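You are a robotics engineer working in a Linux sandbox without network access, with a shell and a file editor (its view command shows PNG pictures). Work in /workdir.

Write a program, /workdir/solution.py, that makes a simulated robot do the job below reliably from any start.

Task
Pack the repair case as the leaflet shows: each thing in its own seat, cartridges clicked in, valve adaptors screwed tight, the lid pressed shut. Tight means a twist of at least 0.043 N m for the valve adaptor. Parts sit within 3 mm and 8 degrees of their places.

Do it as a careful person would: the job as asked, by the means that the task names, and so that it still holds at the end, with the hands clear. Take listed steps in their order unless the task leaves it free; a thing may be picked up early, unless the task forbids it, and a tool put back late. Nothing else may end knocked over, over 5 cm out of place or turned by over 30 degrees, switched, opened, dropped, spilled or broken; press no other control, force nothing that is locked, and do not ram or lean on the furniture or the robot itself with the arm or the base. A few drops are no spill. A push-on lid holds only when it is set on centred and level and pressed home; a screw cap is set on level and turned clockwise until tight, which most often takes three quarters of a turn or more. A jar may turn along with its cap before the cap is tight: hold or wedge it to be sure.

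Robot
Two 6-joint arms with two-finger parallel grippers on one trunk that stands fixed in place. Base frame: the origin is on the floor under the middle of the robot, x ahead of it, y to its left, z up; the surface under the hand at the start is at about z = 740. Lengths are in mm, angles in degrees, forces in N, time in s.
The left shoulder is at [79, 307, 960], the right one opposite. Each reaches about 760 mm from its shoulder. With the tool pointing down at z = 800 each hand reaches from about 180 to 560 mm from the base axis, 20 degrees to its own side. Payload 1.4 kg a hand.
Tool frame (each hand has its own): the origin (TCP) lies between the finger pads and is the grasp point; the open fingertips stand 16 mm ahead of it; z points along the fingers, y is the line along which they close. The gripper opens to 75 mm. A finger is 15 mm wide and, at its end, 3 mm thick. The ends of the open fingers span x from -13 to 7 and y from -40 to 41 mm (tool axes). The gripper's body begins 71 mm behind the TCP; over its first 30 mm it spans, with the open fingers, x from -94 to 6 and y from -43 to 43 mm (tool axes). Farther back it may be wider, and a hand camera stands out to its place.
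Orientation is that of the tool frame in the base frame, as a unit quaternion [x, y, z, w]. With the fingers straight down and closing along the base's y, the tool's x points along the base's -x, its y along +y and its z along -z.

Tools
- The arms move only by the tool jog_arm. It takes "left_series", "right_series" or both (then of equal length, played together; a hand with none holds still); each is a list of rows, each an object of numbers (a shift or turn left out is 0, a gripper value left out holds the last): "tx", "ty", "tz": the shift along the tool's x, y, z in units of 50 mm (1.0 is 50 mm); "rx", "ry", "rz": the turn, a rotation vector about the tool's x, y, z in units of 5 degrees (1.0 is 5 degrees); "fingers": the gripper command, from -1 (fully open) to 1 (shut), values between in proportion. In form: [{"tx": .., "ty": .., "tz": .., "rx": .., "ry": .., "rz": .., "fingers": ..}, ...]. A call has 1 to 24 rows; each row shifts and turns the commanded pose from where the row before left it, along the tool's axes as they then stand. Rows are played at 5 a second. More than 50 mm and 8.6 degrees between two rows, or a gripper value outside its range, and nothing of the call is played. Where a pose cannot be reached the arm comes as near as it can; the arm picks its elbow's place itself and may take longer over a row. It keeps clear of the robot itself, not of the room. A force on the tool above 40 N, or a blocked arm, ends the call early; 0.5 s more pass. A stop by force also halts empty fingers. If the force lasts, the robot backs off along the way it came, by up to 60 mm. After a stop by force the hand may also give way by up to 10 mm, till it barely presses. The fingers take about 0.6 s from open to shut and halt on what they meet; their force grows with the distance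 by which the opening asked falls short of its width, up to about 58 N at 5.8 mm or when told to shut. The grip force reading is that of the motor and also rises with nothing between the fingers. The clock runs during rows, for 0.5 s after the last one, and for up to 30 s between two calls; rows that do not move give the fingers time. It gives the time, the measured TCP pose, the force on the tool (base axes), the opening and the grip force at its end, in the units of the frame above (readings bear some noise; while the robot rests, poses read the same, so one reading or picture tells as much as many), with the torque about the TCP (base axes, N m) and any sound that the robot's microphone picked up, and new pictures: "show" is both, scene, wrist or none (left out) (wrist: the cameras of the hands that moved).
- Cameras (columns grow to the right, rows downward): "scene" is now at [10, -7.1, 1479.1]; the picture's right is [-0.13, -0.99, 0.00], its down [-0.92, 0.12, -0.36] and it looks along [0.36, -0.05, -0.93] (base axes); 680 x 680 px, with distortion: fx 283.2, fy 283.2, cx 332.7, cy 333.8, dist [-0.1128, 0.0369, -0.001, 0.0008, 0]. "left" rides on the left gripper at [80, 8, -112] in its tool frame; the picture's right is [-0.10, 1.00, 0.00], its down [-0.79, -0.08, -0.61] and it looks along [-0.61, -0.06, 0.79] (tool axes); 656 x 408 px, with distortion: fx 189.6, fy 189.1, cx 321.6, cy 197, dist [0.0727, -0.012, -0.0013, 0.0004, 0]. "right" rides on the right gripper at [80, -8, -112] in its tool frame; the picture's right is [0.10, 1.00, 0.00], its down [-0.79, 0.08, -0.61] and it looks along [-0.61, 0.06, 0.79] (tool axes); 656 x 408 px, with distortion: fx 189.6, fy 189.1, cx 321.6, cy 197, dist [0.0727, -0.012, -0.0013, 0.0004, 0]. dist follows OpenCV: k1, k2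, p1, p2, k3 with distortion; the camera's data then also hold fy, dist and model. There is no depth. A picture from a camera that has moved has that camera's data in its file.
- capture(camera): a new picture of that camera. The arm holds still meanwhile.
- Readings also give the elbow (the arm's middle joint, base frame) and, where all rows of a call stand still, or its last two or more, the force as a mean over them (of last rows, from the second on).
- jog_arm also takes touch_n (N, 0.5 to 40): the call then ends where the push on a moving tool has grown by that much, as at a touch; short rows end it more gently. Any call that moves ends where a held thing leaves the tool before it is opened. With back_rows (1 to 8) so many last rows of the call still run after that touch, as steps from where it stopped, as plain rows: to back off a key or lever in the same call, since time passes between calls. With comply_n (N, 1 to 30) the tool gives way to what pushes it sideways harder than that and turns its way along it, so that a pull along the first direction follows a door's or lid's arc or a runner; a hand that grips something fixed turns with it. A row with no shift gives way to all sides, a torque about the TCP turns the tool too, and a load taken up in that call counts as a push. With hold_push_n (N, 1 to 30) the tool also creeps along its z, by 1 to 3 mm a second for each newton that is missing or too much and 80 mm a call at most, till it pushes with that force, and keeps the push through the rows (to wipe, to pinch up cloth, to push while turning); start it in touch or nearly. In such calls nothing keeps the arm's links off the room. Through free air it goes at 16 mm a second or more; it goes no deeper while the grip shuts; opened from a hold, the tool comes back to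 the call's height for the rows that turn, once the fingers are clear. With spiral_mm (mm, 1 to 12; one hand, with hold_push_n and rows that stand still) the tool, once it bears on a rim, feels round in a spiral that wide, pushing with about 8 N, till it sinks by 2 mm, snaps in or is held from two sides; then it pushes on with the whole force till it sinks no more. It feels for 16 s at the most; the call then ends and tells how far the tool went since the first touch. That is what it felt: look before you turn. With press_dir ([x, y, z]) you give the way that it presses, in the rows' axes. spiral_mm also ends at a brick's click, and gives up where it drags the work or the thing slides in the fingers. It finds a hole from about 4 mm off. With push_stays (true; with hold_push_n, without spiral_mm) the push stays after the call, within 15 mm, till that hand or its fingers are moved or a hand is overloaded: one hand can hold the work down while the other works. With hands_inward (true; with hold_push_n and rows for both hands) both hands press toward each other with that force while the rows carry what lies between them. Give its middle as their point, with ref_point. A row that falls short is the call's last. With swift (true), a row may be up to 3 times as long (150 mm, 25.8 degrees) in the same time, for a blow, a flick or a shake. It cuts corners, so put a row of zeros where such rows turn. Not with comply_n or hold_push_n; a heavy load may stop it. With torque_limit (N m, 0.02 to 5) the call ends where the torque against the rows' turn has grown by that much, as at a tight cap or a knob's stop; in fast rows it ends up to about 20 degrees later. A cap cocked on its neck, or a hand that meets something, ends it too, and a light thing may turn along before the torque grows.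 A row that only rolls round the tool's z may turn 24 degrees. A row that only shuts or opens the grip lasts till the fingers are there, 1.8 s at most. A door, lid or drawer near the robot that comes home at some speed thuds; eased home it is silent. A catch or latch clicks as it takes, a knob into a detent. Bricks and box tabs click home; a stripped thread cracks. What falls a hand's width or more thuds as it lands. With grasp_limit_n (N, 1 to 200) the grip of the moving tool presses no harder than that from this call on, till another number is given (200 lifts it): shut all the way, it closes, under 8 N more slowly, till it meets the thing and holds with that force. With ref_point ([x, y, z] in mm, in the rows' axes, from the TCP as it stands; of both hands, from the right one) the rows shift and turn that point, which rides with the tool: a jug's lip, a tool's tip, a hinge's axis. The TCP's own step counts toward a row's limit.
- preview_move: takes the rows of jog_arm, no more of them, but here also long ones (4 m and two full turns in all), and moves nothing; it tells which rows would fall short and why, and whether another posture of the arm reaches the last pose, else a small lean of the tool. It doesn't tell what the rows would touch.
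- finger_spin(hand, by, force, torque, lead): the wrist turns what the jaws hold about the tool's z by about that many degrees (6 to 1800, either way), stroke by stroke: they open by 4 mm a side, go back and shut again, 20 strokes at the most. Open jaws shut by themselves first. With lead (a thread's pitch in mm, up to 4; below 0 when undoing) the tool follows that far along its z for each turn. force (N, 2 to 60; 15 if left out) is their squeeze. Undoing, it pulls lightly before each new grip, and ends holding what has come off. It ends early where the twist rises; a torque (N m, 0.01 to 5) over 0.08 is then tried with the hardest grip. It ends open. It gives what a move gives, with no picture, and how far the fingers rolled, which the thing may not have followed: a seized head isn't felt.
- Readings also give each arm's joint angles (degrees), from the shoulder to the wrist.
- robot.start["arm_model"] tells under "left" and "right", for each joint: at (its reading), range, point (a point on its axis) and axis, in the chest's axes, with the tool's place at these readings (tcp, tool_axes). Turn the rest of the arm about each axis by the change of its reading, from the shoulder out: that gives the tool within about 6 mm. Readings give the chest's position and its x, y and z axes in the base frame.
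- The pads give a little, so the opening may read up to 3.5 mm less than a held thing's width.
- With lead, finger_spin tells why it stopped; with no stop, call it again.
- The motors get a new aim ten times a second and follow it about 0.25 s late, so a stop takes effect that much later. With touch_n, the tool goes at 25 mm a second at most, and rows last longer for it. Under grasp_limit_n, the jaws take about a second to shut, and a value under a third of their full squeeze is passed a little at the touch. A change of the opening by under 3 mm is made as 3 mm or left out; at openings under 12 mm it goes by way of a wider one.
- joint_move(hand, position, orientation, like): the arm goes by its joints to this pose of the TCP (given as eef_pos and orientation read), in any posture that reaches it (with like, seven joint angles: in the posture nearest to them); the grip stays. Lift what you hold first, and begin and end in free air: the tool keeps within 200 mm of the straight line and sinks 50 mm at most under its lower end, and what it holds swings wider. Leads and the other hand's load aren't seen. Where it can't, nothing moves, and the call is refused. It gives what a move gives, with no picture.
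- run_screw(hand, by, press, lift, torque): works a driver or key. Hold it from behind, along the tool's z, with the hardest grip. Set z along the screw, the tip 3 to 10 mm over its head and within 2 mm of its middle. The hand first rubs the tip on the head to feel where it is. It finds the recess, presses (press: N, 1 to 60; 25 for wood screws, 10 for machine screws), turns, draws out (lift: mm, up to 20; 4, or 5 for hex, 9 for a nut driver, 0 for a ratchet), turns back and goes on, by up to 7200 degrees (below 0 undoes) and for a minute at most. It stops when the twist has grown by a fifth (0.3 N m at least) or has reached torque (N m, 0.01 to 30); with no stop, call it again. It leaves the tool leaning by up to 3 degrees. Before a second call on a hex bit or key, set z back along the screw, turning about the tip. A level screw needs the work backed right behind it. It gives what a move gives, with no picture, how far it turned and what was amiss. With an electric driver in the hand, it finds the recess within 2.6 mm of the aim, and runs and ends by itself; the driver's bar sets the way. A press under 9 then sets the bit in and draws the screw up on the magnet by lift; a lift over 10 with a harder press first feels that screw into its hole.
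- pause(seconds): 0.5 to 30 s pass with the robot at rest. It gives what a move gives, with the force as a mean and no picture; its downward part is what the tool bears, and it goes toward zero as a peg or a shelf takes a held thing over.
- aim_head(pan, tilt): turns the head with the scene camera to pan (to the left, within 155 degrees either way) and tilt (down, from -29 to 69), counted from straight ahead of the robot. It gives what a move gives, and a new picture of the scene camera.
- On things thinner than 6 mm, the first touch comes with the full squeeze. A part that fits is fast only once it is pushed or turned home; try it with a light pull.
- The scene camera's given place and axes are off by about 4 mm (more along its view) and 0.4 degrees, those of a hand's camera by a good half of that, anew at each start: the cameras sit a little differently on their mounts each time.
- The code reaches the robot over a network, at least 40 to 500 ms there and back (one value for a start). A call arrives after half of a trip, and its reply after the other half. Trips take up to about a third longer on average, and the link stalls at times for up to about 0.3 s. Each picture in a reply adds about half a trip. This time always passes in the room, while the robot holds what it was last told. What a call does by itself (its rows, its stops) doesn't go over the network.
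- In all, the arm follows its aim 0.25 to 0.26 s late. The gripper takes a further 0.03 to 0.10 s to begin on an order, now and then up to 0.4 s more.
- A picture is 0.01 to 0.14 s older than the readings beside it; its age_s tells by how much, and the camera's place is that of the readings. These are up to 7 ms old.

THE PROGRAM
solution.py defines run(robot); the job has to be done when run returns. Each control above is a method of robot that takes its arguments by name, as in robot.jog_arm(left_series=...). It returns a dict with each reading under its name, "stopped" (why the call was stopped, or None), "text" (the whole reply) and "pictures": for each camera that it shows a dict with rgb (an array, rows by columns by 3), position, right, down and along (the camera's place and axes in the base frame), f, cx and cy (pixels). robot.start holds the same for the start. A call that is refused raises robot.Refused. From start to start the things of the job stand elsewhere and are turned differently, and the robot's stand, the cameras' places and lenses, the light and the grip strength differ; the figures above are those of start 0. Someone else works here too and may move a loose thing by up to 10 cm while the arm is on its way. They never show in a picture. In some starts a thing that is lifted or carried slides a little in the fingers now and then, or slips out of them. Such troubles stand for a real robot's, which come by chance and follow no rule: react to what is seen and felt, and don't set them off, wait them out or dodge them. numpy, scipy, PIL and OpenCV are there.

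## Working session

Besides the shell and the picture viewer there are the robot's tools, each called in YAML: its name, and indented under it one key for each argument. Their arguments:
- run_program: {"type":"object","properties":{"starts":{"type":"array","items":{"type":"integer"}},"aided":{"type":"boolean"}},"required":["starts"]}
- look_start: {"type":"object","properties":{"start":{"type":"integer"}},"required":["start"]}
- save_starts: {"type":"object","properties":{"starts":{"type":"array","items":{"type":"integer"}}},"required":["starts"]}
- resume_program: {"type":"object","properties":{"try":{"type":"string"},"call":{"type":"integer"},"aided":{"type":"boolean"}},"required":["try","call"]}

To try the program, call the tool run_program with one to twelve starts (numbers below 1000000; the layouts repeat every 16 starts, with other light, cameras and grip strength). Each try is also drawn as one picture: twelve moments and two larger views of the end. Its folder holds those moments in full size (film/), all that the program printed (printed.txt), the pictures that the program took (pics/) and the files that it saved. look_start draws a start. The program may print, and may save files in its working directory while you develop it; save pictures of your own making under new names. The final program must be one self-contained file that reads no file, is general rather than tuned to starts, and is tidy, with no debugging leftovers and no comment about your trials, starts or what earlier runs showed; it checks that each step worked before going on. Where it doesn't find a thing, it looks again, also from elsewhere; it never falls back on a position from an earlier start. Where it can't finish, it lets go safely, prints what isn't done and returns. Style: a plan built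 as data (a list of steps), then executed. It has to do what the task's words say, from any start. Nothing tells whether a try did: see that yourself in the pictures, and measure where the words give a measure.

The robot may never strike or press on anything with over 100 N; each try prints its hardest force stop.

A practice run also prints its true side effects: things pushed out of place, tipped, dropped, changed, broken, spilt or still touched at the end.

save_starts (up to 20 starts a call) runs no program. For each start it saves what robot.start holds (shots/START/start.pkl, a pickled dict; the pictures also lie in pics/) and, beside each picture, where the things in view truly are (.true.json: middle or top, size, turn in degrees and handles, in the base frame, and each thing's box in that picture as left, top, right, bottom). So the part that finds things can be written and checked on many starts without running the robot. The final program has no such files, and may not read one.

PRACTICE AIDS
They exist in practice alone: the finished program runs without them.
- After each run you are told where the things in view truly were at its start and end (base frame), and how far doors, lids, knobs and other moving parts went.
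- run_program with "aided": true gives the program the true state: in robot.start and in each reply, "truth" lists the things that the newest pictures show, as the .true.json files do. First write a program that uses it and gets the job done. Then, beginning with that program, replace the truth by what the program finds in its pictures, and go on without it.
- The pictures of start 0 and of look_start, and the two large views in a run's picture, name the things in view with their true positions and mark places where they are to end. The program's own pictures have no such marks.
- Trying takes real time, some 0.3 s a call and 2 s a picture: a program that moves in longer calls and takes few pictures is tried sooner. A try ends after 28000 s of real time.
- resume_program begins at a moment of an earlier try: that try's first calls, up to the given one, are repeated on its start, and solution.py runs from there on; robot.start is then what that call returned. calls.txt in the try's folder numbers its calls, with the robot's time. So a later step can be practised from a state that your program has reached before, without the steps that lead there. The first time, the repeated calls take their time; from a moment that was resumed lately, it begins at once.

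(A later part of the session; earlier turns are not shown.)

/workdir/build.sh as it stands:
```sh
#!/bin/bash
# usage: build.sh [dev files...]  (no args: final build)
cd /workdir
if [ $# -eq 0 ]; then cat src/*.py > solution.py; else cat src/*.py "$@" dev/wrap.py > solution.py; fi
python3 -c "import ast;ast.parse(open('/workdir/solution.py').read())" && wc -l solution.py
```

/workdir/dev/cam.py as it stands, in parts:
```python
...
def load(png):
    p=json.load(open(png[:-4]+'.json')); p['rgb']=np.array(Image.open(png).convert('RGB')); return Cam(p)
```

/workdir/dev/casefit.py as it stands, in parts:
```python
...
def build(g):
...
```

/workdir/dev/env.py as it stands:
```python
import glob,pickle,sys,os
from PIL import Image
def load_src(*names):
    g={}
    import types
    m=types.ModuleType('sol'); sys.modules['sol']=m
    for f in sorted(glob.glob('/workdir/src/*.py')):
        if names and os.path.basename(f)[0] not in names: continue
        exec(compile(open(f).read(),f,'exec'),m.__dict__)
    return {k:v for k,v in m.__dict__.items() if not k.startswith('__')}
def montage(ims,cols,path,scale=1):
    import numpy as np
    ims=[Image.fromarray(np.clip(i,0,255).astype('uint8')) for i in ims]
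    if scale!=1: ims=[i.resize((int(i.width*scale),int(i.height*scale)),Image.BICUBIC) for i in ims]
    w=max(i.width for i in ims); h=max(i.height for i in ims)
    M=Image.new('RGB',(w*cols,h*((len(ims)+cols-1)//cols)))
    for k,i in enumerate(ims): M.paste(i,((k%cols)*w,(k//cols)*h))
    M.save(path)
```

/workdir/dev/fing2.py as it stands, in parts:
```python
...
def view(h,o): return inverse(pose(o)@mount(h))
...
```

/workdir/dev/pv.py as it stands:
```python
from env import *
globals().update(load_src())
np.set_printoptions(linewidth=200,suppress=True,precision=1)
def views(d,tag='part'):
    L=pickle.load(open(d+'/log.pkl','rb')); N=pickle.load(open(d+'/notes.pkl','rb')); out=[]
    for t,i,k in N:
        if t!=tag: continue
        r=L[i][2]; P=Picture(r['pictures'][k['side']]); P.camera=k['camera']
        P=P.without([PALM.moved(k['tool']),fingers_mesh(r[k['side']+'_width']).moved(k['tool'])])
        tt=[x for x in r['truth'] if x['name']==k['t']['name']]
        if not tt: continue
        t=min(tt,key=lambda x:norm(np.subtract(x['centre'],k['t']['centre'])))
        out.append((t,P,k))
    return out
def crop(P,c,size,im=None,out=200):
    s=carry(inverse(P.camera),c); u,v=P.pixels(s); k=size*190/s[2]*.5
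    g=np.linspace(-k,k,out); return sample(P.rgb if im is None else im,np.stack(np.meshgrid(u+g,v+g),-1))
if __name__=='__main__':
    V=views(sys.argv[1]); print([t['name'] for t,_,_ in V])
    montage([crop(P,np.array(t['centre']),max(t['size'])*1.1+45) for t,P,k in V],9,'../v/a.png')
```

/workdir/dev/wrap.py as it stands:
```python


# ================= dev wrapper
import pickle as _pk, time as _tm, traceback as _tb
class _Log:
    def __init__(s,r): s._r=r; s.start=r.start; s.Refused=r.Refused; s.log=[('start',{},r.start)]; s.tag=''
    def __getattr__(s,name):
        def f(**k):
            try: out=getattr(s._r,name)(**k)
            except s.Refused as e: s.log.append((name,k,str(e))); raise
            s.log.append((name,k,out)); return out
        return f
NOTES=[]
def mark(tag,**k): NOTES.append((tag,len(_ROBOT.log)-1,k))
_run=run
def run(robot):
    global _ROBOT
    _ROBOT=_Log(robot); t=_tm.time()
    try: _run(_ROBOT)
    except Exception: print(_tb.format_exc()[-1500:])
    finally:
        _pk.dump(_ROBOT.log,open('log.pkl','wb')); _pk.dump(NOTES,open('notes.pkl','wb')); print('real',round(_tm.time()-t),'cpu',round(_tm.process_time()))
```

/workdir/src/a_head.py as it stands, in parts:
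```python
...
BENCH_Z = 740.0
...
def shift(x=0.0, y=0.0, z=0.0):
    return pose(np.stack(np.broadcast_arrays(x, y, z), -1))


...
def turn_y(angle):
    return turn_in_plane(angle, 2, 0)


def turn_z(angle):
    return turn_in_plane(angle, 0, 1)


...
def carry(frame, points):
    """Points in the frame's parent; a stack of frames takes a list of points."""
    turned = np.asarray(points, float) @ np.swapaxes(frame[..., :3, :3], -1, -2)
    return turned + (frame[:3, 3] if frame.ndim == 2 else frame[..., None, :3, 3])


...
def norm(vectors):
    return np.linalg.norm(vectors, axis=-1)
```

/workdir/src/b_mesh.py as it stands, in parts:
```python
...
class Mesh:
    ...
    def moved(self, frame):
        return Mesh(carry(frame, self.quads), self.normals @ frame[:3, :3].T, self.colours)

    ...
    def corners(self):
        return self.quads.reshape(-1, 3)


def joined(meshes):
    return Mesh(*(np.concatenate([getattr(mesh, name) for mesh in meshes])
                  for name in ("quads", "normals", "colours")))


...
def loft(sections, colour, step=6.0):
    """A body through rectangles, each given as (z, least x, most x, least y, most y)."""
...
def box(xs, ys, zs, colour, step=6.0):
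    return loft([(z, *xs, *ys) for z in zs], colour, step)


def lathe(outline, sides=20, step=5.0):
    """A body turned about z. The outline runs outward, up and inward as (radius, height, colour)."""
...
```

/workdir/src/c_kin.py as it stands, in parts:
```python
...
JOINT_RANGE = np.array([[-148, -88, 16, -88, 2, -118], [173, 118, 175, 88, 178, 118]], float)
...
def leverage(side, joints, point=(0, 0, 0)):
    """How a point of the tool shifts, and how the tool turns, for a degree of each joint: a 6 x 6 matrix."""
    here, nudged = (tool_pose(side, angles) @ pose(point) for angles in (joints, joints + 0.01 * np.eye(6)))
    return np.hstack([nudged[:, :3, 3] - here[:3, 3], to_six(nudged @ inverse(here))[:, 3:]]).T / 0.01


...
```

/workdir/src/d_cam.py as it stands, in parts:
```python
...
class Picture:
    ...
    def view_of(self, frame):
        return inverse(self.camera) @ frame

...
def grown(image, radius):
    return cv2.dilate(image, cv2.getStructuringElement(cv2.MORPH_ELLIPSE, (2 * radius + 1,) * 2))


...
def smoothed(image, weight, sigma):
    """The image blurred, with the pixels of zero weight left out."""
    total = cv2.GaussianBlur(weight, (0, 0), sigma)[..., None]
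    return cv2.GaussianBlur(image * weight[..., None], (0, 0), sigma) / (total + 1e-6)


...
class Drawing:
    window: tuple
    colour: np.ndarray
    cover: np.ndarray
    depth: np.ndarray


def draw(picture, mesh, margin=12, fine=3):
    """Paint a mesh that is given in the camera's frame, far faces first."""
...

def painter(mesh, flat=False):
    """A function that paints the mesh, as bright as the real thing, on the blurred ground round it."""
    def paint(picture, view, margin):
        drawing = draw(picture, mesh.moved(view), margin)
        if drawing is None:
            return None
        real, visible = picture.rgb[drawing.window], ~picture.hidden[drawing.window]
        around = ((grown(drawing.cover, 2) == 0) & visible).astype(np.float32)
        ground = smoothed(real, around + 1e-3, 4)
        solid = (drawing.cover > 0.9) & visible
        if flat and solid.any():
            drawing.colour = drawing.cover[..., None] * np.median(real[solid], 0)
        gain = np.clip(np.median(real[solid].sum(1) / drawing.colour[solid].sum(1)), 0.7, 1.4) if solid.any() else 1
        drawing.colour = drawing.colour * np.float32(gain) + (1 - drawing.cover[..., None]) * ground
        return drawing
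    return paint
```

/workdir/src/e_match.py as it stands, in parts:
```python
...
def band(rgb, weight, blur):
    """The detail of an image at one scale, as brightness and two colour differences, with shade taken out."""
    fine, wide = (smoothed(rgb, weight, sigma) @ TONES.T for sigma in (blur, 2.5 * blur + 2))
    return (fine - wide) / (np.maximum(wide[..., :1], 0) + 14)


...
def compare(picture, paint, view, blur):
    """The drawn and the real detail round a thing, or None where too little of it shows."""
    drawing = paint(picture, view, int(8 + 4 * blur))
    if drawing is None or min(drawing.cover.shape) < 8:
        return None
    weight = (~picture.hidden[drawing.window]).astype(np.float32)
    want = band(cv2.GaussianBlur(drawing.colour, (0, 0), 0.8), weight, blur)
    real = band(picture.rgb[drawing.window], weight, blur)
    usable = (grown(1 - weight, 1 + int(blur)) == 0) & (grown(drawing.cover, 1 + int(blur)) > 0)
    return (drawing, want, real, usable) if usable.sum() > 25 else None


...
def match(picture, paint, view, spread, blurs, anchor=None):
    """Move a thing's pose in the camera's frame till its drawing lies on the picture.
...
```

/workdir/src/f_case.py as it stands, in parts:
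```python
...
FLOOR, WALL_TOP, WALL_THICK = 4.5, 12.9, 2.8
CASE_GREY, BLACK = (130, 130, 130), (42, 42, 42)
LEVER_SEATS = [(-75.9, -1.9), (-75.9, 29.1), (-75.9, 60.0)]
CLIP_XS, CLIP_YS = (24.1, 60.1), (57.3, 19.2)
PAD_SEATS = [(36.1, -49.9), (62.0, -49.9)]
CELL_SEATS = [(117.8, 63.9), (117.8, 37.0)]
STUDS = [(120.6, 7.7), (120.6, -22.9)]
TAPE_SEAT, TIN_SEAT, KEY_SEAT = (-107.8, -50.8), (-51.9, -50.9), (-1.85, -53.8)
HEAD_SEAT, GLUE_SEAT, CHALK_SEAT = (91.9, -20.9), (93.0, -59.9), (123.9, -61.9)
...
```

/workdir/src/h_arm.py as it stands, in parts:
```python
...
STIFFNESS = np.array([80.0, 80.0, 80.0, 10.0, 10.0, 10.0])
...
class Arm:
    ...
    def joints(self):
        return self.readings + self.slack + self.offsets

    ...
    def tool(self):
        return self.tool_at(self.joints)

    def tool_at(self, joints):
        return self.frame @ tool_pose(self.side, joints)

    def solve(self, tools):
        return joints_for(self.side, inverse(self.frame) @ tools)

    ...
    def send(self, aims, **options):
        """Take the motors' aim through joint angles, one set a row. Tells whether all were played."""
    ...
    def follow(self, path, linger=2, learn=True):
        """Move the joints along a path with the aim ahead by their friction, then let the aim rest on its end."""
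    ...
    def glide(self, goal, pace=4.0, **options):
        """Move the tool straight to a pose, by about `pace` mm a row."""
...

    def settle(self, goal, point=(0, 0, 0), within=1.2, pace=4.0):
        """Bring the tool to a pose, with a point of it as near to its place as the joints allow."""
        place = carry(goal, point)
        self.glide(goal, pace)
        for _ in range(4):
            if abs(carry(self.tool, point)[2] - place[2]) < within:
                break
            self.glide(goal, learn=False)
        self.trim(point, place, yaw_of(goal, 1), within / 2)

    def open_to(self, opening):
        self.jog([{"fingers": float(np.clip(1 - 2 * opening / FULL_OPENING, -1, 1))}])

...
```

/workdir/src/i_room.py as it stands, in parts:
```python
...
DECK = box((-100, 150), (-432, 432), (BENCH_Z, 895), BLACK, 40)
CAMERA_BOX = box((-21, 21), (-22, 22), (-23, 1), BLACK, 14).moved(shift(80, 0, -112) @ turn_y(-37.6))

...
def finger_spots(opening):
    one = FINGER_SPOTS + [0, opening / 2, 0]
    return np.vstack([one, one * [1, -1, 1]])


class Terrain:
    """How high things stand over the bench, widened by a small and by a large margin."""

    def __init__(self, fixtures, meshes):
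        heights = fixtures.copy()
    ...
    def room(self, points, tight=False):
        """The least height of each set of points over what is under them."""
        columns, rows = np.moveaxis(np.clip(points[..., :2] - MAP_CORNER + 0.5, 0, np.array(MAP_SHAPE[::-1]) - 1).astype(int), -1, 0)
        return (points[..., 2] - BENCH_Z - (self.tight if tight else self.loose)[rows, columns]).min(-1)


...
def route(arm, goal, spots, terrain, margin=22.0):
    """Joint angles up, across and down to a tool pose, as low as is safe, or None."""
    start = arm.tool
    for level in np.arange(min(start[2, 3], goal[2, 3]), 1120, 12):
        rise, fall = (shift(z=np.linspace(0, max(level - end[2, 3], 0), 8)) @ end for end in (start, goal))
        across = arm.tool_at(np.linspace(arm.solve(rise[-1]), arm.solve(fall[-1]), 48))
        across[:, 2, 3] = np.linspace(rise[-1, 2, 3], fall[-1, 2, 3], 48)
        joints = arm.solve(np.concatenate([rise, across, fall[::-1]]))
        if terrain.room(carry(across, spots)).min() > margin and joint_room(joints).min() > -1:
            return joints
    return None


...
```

run_program:
  starts: [0]
  aided: true

```text
start 0: the program ran to its end; ended at 257 s after 93 calls; force stops 0; side effects: none; picture: runs/014_start0/film.png
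truly, at the start (base frame, mm): repair case middle [453.0, -204.0, 751.0], turned -90.0 degrees; tyre lever middle [526.0, 114.0, 746.0], turned 87.0 degrees; tyre lever middle [338.0, 217.0, 746.0], turned 47.0 degrees; tyre lever middle [638.0, 188.0, 746.0], turned -160.0 degrees; rim tape middle [595.0, 21.0, 748.0], turned -33.0 degrees; patch tin middle [436.0, 14.0, 749.0], turned -72.0 degrees; round spoke key middle [589.0, 93.0, 746.0], turned 84.0 degrees; brake pad middle [421.0, 160.0, 747.0], turned -96.0 degrees; brake pad middle [354.0, 31.0, 747.0], turned 178.0 degrees; glue pot middle [307.0, -202.0, 755.0], turned -69.0 degrees; marking chalk middle [517.0, 265.0, 755.0], turned -29.0 degrees; inflator head middle [311.0, -53.0, 755.0], turned 30.0 degrees; lamp cell middle [610.0, -92.0, 755.0], turned -157.0 degrees; lamp cell middle [301.0, -1.0, 755.0], turned -160.0 degrees; gas cartridge middle [371.0, -470.0, 751.0], turned 134.0 degrees; gas cartridge middle [411.0, -623.0, 751.0], turned -11.0 degrees
truly, at the end (base frame, mm): repair case middle [454.0, -282.0, 751.0], turned -74.0 degrees; tyre lever middle [526.0, 114.0, 746.0], turned 87.0 degrees; tyre lever middle [338.0, 217.0, 746.0], turned 47.0 degrees; tyre lever middle [638.0, 188.0, 746.0], turned -160.0 degrees; rim tape middle [595.0, 21.0, 748.0], turned -33.0 degrees; patch tin middle [436.0, 14.0, 749.0], turned -72.0 degrees; round spoke key middle [589.0, 93.0, 746.0], turned 84.0 degrees; brake pad middle [421.0, 160.0, 747.0], turned -96.0 degrees; brake pad middle [354.0, 31.0, 747.0], turned 178.0 degrees; glue pot middle [307.0, -202.0, 755.0], turned -69.0 degrees; marking chalk middle [517.0, 265.0, 755.0], turned -29.0 degrees; inflator head middle [311.0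, -53.0, 755.0], turned 30.0 degrees; lamp cell middle [610.0, -92.0, 755.0], turned -157.0 degrees; lamp cell middle [301.0, -1.0, 755.0], turned -160.0 degrees; gas cartridge middle [371.0, -470.0, 751.0], turned 134.0 degrees; gas cartridge middle [411.0, -623.0, 751.0], turned -11.0 degrees
route
go failed time_s: 48.9
left_eef_pos: [408.7, -144.3, 888.8]
left_orientation: [-0.405, 0.867, -0.263, -0.121]
left_ft_force: [-3.2, 2.7, -1.1]
left_mean force: [-2.9, 2.31, -1.28]
left_moment: [-0.05, -0.12, -0
0.83 0.89 left off [ 1.4  0.9 -1.  -2.6 -0.3  1. ] chest [-1.6  0.8 -1.2  0.8 -0.1  1.5] case [ 1.4  2.8 -0.3]
right mount [2.2 0.4 5.4]
0.88 0.86 0.84 0.89 0.91 0.85 0.86 right off [-3.3  1.4 -0.2  2.8 -1.5  0.1] chest [-0.4 -0.1 -3.8 -0.2 -0.7  2.2] case [-0.1  0.6 -0.5]
touch z 9.6 xy [398.9 400.1] lag [-0.2  0.4  0.1 -0.7  0.1 -0.1] F [ 2.3 -0.6  1.6] 
F5 z 9.5 xy [398.8 400.1] lag [-0.2  1.2  0.5 -1.2 -0.2 -0.1] F [-0.4  0.2  4.2] 
F10 z 9.3 xy [398.6 399.9] lag [-0.2  2.4  1.1 -2.5 -0.5 -0.1] F [1.4 0.9 8.2] 
F20 z 8.8 xy [398.4 399.3] lag [-0.1  4.8  2.1 -5.1 -1.   0. ] F [ 1.7  0.2 17.8] 
F30 z 8.0 xy [397.4 399. ] lag [-0.1  7.2  3.  -7.7 -1.7  0. ] F [ 1.1  0.2 28.4] 
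relax z 9.8 xy [399.5 399.5] lag [-0.1  0.1 -0.1  0.2  0.1 -0.1] F [2.  0.3 1.4] 
j4+4 z 8.7 xy [398.4 399.2] lag [-0.1  5.2  2.3 -1.9 -1.4 -0.1] F [ 0.  -1.3 19.1] 
j4-4 z 8.6 xy [399.1 399.4] lag [-0.   5.3  2.3 -9.5 -1.3  0. ] F [ 2.5  0.  23.1] 
j5+4 z 8.5 xy [399.  400.3] lag [-0.1  5.2  2.3 -5.7  2.  -0.1] F [-0.6 -1.2 19.9] 
j5-4 z 8.4 xy [399.2 398.4] lag [-0.2  5.2  2.3 -5.6 -5.2 -0.1] F [-0.3  1.2 21.4] 
j1+2 z 8.4 xy [399.6 396.8] lag [ 0.9  5.2  2.3 -5.7 -2.7  0. ] F [ 1.1  3.  20.5] 
j1-2 z 8.6 xy [398.5 399.9] lag [-1.   5.3  2.2 -5.6  0.2  0. ] F [ 0.3 -2.7 21.8] 
j6+6 z 8.7 xy [398.7 398.3] lag [ 0.4  5.3  2.2 -5.4 -1.1  1.6] F [ 1.4  1.4 19.7] 
j6-6 z 8.5 xy [399.2 400.4] lag [ 0.2  5.3  2.2 -5.8  0.2 -2. ] F [ 0.3 -0.3 20.4] 
fwd58 expect z 31.6 53.0
fwd58 z 12.0 xy [557.9 430.3] lag [ 0.1  0.9 -0.1 -1.4 -0.8  0.1] F [-1.5 -1.6  2.9] 
   model low -17.4 -0.5 turn [-0.4  0.8 -0.1]
fwd72 expect z 69.0 37.0
fwd72 z 51.0 xy [599.5 431.1] lag [-0.   0.9 -0.1 -0.9  0.2 -0.4] F [-1.9 -1.3  3.9] 
   model low -17.5 40.6 turn [-0.1  0.3 -0.4]
back45 expect z 35.4 -7.0
side60 expect z 26.9 -42.0
side75 expect z 47.1 -55.0
in z 22.4 xy [ 385.1 -219.1] lag [-0.  -0.1  0.   0.   0.3  0.3] F [ 1.8  0.3 -0.5] 
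drag z 22.3 xy [ 387.8 -239.9] lag [-0.4 -0.1  0.3  0.6  1.7 -0.4] F [ 3.1  2.4 -0.8] 
drag z 22.2 xy [ 384.3 -268.5] lag [-0.3 -0.2  0.1 -0.3  2.5 -0.3] F [-0.2  1.7 -0.7] 
drag z 22.0 xy [ 384.9 -297.4] lag [-0.5 -0.2  0.1 -0.   2.4 -0.3] F [ 1.1  1.4 -0.5] 
drag z 22.4 xy [ 385.3 -327.2] lag [-0.5 -0.2  0.3 -0.7  2.6 -0.3] F [ 2.8  0.3 -0.2] 
real 190 cpu 9
```

```bash
cd /workdir
grep -v "^left_\|^right_" runs/014_start0/printed.txt | head -20 | cut -c1-200; python3 - <<'E'
import pickle
L=pickle.load(open('/workdir/runs/014_start0/log.pkl','rb'))
for i,(c,k,r) in enumerate(L[:40]):
    t=r if isinstance(r,str) else r['text']
    odd=[l for l in t.split('\n') if not l.startswith(('left_','right_','time_s','chest','head'))]
    print(i,c,len(k.get('left_series',[])),[o[:260] for o in odd if 'pic' not in o and 'truth' not in o][:3])
E
```

```text
left mount [0.3 2.7 0.2]
0.88 0.9 0.9 0.9 no route
go failed time_s: 48.9
0.83 0.89 left off [ 1.4  0.9 -1.  -2.6 -0.3  1. ] chest [-1.6  0.8 -1.2  0.8 -0.1  1.5] case [ 1.4  2.8 -0.3]
right mount [2.2 0.4 5.4]
0.88 0.86 0.84 0.89 0.91 0.85 0.86 right off [-3.3  1.4 -0.2  2.8 -1.5  0.1] chest [-0.4 -0.1 -3.8 -0.2 -0.7  2.2] case [-0.1  0.6 -0.5]
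touch z 9.6 xy [398.9 400.1] lag [-0.2  0.4  0.1 -0.7  0.1 -0.1] F [ 2.3 -0.6  1.6] 
F5 z 9.5 xy [398.8 400.1] lag [-0.2  1.2  0.5 -1.2 -0.2 -0.1] F [-0.4  0.2  4.2] 
F10 z 9.3 xy [398.6 399.9] lag [-0.2  2.4  1.1 -2.5 -0.5 -0.1] F [1.4 0.9 8.2] 
F20 z 8.8 xy [398.4 399.3] lag [-0.1  4.8  2.1 -5.1 -1.   0. ] F [ 1.7  0.2 17.8] 
F30 z 8.0 xy [397.4 399. ] lag [-0.1  7.2  3.  -7.7 -1.7  0. ] F [ 1.1  0.2 28.4] 
relax z 9.8 xy [399.5 399.5] lag [-0.1  0.1 -0.1  0.2  0.1 -0.1] F [2.  0.3 1.4] 
j4+4 z 8.7 xy [398.4 399.2] lag [-0.1  5.2  2.3 -1.9 -1.4 -0.1] F [ 0.  -1.3 19.1] 
j4-4 z 8.6 xy [399.1 399.4] lag [-0.   5.3  2.3 -9.5 -1.3  0. ] F [ 2.5  0.  23.1] 
j5+4 z 8.5 xy [399.  400.3] lag [-0.1  5.2  2.3 -5.7  2.  -0.1] F [-0.6 -1.2 19.9] 
j5-4 z 8.4 xy [399.2 398.4] lag [-0.2  5.2  2.3 -5.6 -5.2 -0.1] F [-0.3  1.2 21.4] 
j1+2 z 8.4 xy [399.6 396.8] lag [ 0.9  5.2  2.3 -5.7 -2.7  0. ] F [ 1.1  3.  20.5] 
j1-2 z 8.6 xy [398.5 399.9] lag [-1.   5.3  2.2 -5.6  0.2  0. ] F [ 0.3 -2.7 21.8] 
j6+6 z 8.7 xy [398.7 398.3] lag [ 0.4  5.3  2.2 -5.4 -1.1  1.6] F [ 1.4  1.4 19.7] 
j6-6 z 8.5 xy [399.2 400.4] lag [ 0.2  5.3  2.2 -5.8  0.2 -2. ] F [ 0.3 -0.3 20.4] 
0 start 0 []
1 joint_move 0 []
2 jog_arm 13 ["left joints allow a turn about the tool's z of: [110.0, -140.0]"]
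3 joint_move 0 []
4 jog_arm 0 ["right joints allow a turn about the tool's z of: [140.0, -110.0]"]
5 aim_head 0 []
6 jog_arm 24 ["left joints allow a turn about the tool's z of: [120.0, -110.0]"]
7 jog_arm 12 ["left joints allow a turn about the tool's z of: [130.0, -110.0]"]
8 jog_arm 1 ["left joints allow a turn about the tool's z of: [130.0, -110.0]"]
9 jog_arm 1 ["left joints allow a turn about the tool's z of: [130.0, -110.0]"]
10 jog_arm 23 ["left joints allow a turn about the tool's z of: [220.0, -20.0]"]
11 jog_arm 1 ["left joints allow a turn about the tool's z of: [220.0, -20.0]"]
12 jog_arm 24 ["left joints allow a turn about the tool's z of: [100.0, -140.0]"]
13 jog_arm 16 ["left joints allow a turn about the tool's z of: [30.0, -210.0]"]
14 jog_arm 1 ["left joints allow a turn about the tool's z of: [30.0, -210.0]"]
15 jog_arm 24 ["left joints allow a turn about the tool's z of: [150.0, -90.0]"]
16 jog_arm 16 ["left joints allow a turn about the tool's z of: [220.0, -20.0]"]
17 jog_arm 1 ["left joints allow a turn about the tool's z of: [220.0, -20.0]"]
18 jog_arm 24 ["left joints allow a turn about the tool's z of: [90.0, -150.0]"]
19 jog_arm 14 ["left joints allow a turn about the tool's z of: [30.0, -70.0]"]
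20 jog_arm 1 ["left joints allow a turn about the tool's z of: [30.0, -70.0]"]
21 jog_arm 24 ["left joints allow a turn about the tool's z of: [200.0, -40.0]"]
22 jog_arm 8 ["left joints allow a turn about the tool's z of: [40.0, -10.0]"]
23 jog_arm 1 ["left joints allow a turn about the tool's z of: [40.0, -10.0]"]
24 jog_arm 24 ["left joints allow a turn about the tool's z of: [150.0, -90.0]"]
25 jog_arm 14 ["left joints allow a turn about the tool's z of: [110.0, -140.0]"]
26 jog_arm 0 ["right joints allow a turn about the tool's z of: [120.0, -120.0]"]
27 jog_arm 0 ["right joints allow a turn about the tool's z of: [120.0, -120.0]"]
28 jog_arm 0 ["right joints allow a turn about the tool's z of: [120.0, -120.0]"]
29 jog_arm 0 ["right joints allow a turn about the tool's z of: [30.0, -30.0]"]
30 jog_arm 0 ["right joints allow a turn about the tool's z of: [30.0, -30.0]"]
31 jog_arm 0 ["right joints allow a turn about the tool's z of: [140.0, -100.0]"]
32 jog_arm 0 ["right joints allow a turn about the tool's z of: [30.0, -30.0]"]
33 jog_arm 0 ["right joints allow a turn about the tool's z of: [30.0, -30.0]"]
34 jog_arm 0 ["right joints allow a turn about the tool's z of: [220.0, -30.0]"]
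35 jog_arm 0 ["right joints allow a turn about the tool's z of: [220.0, -30.0]"]
36 jog_arm 0 ["right joints allow a turn about the tool's z of: [80.0, -150.0]"]
37 jog_arm 0 ["right joints allow a turn about the tool's z of: [50.0, -200.0]"]
38 jog_arm 0 ["right joints allow a turn about the tool's z of: [50.0, -200.0]"]
39 jog_arm 0 ["right joints allow a turn about the tool's z of: [160.0, -90.0]"]
```

```bash
cd /workdir && python3 - <<'E'
p='/workdir/src/i_room.py'; s=open(p).read()
old=s[s.index('        joints = arm.solve(np.concatenate'):s.index('    return None')]
s=s.replace(old,'''        joints = np.clip(arm.solve(np.concatenate([rise, across, fall[::-1]])), JOINT_RANGE[0] + 2, JOINT_RANGE[1] - 2)
        if terrain.room(carry(arm.tool_at(joints[7:-7]), spots)).min() > margin:
            return joints
''')
s=s.replace('''    return np.vstack([one, one * [1, -1, 1]])
''','''    return np.vstack([one, one * [1, -1, 1]])


def lowest(frame, points):
    """How high the lowest of some points is over the bench."""
    return carry(frame, points)[..., 2].min(-1) - BENCH_Z
''')
s=s.replace("CAMERA_BOX = box((-21, 21), (-22, 22), (-23, 1), BLACK, 14)","CAMERA_BOX = box((-18, 18), (-22, 22), (-23, 1), BLACK, 14)")
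open(p,'w').write(s)

p='/workdir/src/d_cam.py'; s=open(p).read()
s=s[:s.index('def painter(')]+'''def painter(mesh, backdrop=None, flat=False):
    """A function that paints the mesh, as bright as the real thing, on a backdrop or on the blurred ground round it."""
    def paint(picture, view, margin):
        drawing = draw(picture, mesh.moved(view), margin)
        if drawing is None:
            return None
        real, visible = picture.rgb[drawing.window], ~picture.hidden[drawing.window]
        around = ((grown(drawing.cover, 2) == 0) & visible).astype(np.float32)
        ground = smoothed(real, around + 1e-3, 4)
        if backdrop is not None:
            ground *= backdrop[drawing.window] / (smoothed(backdrop[drawing.window], around + 1e-3, 4) + 1)
        solid = (drawing.cover > 0.9) & visible
        if solid.any() and flat:
            drawing.colour = drawing.cover[..., None] * np.median(real[solid], 0)
        elif solid.any():
            drawing.colour *= np.clip(np.median(real[solid].sum(1) / drawing.colour[solid].sum(1)), 0.6, 1.5)
        drawing.colour = drawing.colour + (1 - drawing.cover[..., None]) * ground
        drawing.glare = solid & (real.min(2) > np.maximum(1.5 * drawing.colour.min(2) + 25, 1.15 * ground.min(2)))
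        return drawing
    return paint


'''
s=s.replace('''    depth: np.ndarray

''','''    depth: np.ndarray
    glare: np.ndarray = False

''',1)
open(p,'w').write(s)

p='/workdir/src/h_arm.py'; s=open(p).read()
old=s[s.index('    def settle('):s.index('    def open_to(')]
s=s.replace(old,'''    def sink(self, point, gap, depth):
        """Lower a point of the tool by `gap` with the shoulder alone, then straight on by `depth`."""
        slope = leverage(self.side, self.joints, point)
        first = np.eye(6)[1] * -gap / slope[2, 1]
        second = np.zeros(6)
        second[[1, 3, 4]] = np.linalg.solve(slope[:3, [1, 3, 4]], [0, 0, -depth])
        shares = np.linspace(0, 1, 5)[1:, None]
        return self.follow(self.joints + np.vstack([first * shares, first + second * shares]), learn=False)

    def drift(self, point, gap):
        """How far a point of the tool goes sideways while the shoulder lowers it by `gap`."""
        slope = leverage(self.side, self.joints, point)[:3, 1]
        return slope * -gap / slope[2]

    def touch_down(self, most=40.0, step=8.0):
        """Lower the tool in short steps till it rests on something. Tells whether it does."""
        start = self.tool
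        for depth in np.arange(step, most + step, step):
            self.glide(shift(z=-depth) @ start, learn=False)
            if start[2, 3] - self.tool[2, 3] < depth - 4.5:
                return True
        return False

    def press(self, point, force, rows=4):
        """Push with a point of the tool, by a force in the base frame's axes, and let off again.

        Returns what the robot told of the push.
        """
        bend = leverage(self.side, self.joints, point)[:3].T @ force * np.degrees(1) ** 2 / 1000 / STIFFNESS
        self.send(self.joints + np.outer(np.minimum(np.arange(1, rows + 3) / rows, 1), bend))
        told, start = self.reply["text"], self.joints
        self.send([start + bend / 2, start, start])
        return told

''')
open(p,'w').write(s)
E
cat > src/g_parts.py <<'E'
# ---------------------------------------------------------------- the things to pack

ALONG_X = turn_y(90)
ROUND = tuple(range(0, 360, 15))


def lever_mesh(colour):
    def bar(*sections):
        return loft([(x, -6.4, 0, -half, half) for x, half in sections], colour).moved(ALONG_X)

    return joined([bar((-51.8, 5.3), (-49.3, 7.7), (-44.8, 7.7)), bar((-38.8, 7.7), (49.3, 7.7), (51.8, 5.3)),
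                   box((-44.8, -38.8), (3, 7.7), (0, 6.4), colour), box((-44.8, -38.8), (-7.7, -3), (0, 6.4), colour),
                   box((-44.8, -38.8), (-3, 3), (0, 5), np.multiply(colour, 0.25)),
                   box((-29.5, 30), (-4.2, 4.2), (6.4, 10.4), colour), box((46, 51.5), (-4.5, 4.5), (6.4, 12.7), colour)])


def turned(*outline):
    """A turned body that starts on its axis or at its bore."""
    return lathe([(*outline[0], None), *outline[1:]], sides=max(16, int(1.4 * max(row[0] for row in outline))))


def part_meshes():
    soot, slate, steel, white = (28, 29, 29), (50, 49, 49), (140, 140, 138), (200, 195, 190)
    brass, dull_brass, amber, rust = (190, 152, 70), (125, 100, 38), (150, 118, 32), (148, 74, 56)
    green, card = (48, 112, 58), (90, 65, 44)
    blocks = [box((x - 5.8, x + 5.8), (-4.6, 4.6), (5.5, 15), rust) for x in (-13.9, 0, 13.9)]
    return {
        "rim tape": turned((12, 0), (20.7, 0, soot), (20.7, 16, soot), (13, 16, slate), (12, 16, (165, 125, 92)), (12, 0, card)),
        "patch tin": turned((0, 0), (18.5, 0, steel), (18.5, 11, (120, 120, 120)), (19.2, 11, green), (19.2, 17, green), (0, 17, green)),
        "spoke key": turned((4.4, 0), (14.7, 0, steel), (14.7, 12, (105, 108, 106)), (4.4, 12, (150, 150, 150)), (4.4, 0, soot)),
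        "brake pad": joined([box((-20.8, 20.8), (-5.3, 5.3), (0, 5.5), steel), *blocks]),
        "glue pot": turned((0, 0), (9.7, 0, amber), (9.7, 20, amber), (6.8, 21.6, amber), (6.8, 31, white), (0, 31, white)),
        "chalk": turned((0, 0), (5.7, 0, white), (5.7, 30, white), (0, 30, white)),
        "inflator head": turned((0, 0), (8.5, 0, soot), (8.5, 14, (75, 20, 16)), (10, 14, soot), (10, 21.6, soot), (5, 21.6, slate),
                                (5, 30, (95, 74, 22)), (0, 30, brass)),
        "lamp cell": turned((0, 0), (5.7, 0, soot), (5.7, 19.5, soot), (5.7, 28.5, dull_brass), (1.9, 28.5, brass), (1.9, 30, white),
                            (0, 30, white)),
        "cartridge": turned((0, -44), (5.5, -42.5, steel), (9.3, -38.5, steel), (10.7, -33, steel), (10.7, -23, steel),
                            (10.7, 9.7, (165, 82, 28)), (10.7, 16, steel), (9, 23, steel), (4, 30, steel), (4, 44, steel),
                            (0, 44, steel)).moved(shift(z=11) @ ALONG_X),
        "valve adaptor": turned((0, 6), (3, 6, soot), (3, 0, (60, 45, 15)), (7.1, 0, dull_brass), (7.1, 11, (160, 128, 50)),
                                (3.4, 11, (160, 128, 50)), (3.4, 20, (160, 128, 50)), (0, 20, brass)),
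        "green lever": lever_mesh((45, 112, 62)), "yellow lever": lever_mesh((180, 140, 40)), "blue lever": lever_mesh((55, 85, 155)),
    }


@dataclass(eq=False)
class Kind:
    """A sort of thing. Its frame has the origin in the middle of its underside and x along its length."""
    name: str
    width: float
    tips: float
    rim: float
    seats: list
    spins: tuple = ROUND
    slides: tuple = (0,)
    grip: float = 14.0
    topples: bool = False

    def __post_init__(self):
        self.mesh = MESHES[self.name]
        self.outline = np.unique(self.mesh.corners().round(1), axis=0)
        self.centre = (self.outline.min(0) + self.outline.max(0)) / 2
        self.size = np.ptp(self.outline, axis=0)

    def rests(self):
        """The ways it can rest on the bench."""
        return [np.eye(4)] + [shift(-self.centre[2], 0, self.size[0] / 2 + 0.2) @ ALONG_X] * self.topples


def seats_at(places, z=FLOOR, yaw=0):
    return [shift(x, y, z) @ turn_z(yaw) for x, y in places]


MESHES = part_meshes()
KINDS = {kind.name: kind for kind in (
    *(Kind(f"{colour} lever", 16, 2.8, 4.1, seats_at([seat]), (0,), (0, -12, 12, -25, 25), 25)
      for colour, seat in zip(("green", "yellow", "blue"), LEVER_SEATS)),
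    Kind("cartridge", 22, 4.5, 14, seats_at([(48.0, y) for y in CLIP_YS], 6.1), (0,), (-6,), 40),
    Kind("spoke key", 30, 3.5, 13.8, seats_at([KEY_SEAT]), grip=20),
    Kind("patch tin", 39, 7, 4.5, seats_at([TIN_SEAT])),
    Kind("rim tape", 42, 5.5, 9.6, seats_at([TAPE_SEAT])),
    Kind("brake pad", 11, 6, 4.5, seats_at(PAD_SEATS, yaw=90), (0, 180), (0, -13, 13), 20),
    Kind("valve adaptor", 15, 4, 9, seats_at(STUDS, 7.0), grip=20, topples=True),
    Kind("lamp cell", 12, 12, 9, seats_at(CELL_SEATS), topples=True),
    Kind("inflator head", 21, 11, 7.1, seats_at([HEAD_SEAT]), topples=True),
    Kind("chalk", 12, 12, 9, seats_at([CHALK_SEAT]), grip=10, topples=True),
    Kind("glue pot", 20, 10, 7, seats_at([GLUE_SEAT]), grip=10, topples=True),
)}


@dataclass(eq=False)
class Thing:
    kind: Kind
    pose: np.ndarray
    seat: np.ndarray = None

    @property
    def mesh(self):
        return self.kind.mesh.moved(self.pose)

    @property
    def centre(self):
        return carry(self.pose, self.kind.centre)


E
python3 - <<'E'
p='/workdir/src/e_match.py'; s=open(p).read()
s=s.replace('''    real = band(picture.rgb[drawing.window], weight, blur)
''','''    glare = np.asarray(drawing.glare)[..., None]
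    real = band(np.where(glare, drawing.colour, picture.rgb[drawing.window]), weight, blur)
''')
open(p,'w').write(s)
E
cd dev && cat > t2.py <<'E'
from pv import *
NM={'rim tape':'rim tape','patch tin':'patch tin','round spoke key':'spoke key','brake pad':'brake pad','marking chalk':'chalk','glue pot':'glue pot','inflator head':'inflator head','lamp cell':'lamp cell','gas cartridge':'cartridge','valve adaptor':'valve adaptor'}
for t,P,k in views('fix13'):
    T=shift(t['centre'][0],t['centre'][1],740)@turn_z(t['yaw']+90*('pad' in t['name'])); R=[]
    for n in ([c+' lever' for c in('blue','yellow','green')] if 'lever' in t['name'] else [NM[t['name']]]):
        m=match(P,painter(KINDS[n].mesh),P.view_of(T),[10,10,10,.1,.1,3],(2.5,1.5,1,.7)); R.append((round(m.score,2),n,round(norm(m.view[:3,3])-norm(P.view_of(T)[:3,3]),1)))
    print(*max(R),end=' | ')
E
python3 t2.py
```

```text
0.78 blue lever 0.6 | 0.52 blue lever 1.1 | 0.87 blue lever -2.2 | 0.91 yellow lever -2.4 | 0.85 yellow lever -8.2 | 0.89 yellow lever 1.8 | 0.76 green lever -4.6 | 0.65 green lever 0.4 | 0.88 rim tape 3.5 | 0.95 rim tape -0.5 | 0.89 rim tape 3.3 | 0.78 patch tin 3.8 | 0.71 patch tin 4.2 | 0.7 patch tin 1.4 | 0.75 spoke key -1.9 | 0.71 spoke key -4.9 | 0.88 brake pad 2.4 | 0.87 brake pad 3.7 | 0.78 brake pad 5.2 | 0.83 brake pad 5.4 | 0.89 brake pad 5.0 | 0.86 brake pad 7.2 | 0.92 chalk 5.5 | 0.86 chalk 9.6 | 0.87 chalk 6.5 | 0.88 glue pot 3.4 | 0.91 glue pot 0.1 | 0.88 glue pot 5.0 | 0.96 inflator head 1.7 | 0.87 inflator head 4.9 | 0.94 inflator head 5.1 | 0.93 lamp cell 4.9 | 0.94 lamp cell 5.2 | 0.89 lamp cell 3.0 | 0.97 lamp cell 1.9 | 0.91 lamp cell 2.3 | 0.96 lamp cell 2.9 | 0.68 cartridge -0.3 | 0.77 cartridge 4.0 | 0.76 cartridge 3.8 | 0.74 cartridge -4.1 | 
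```

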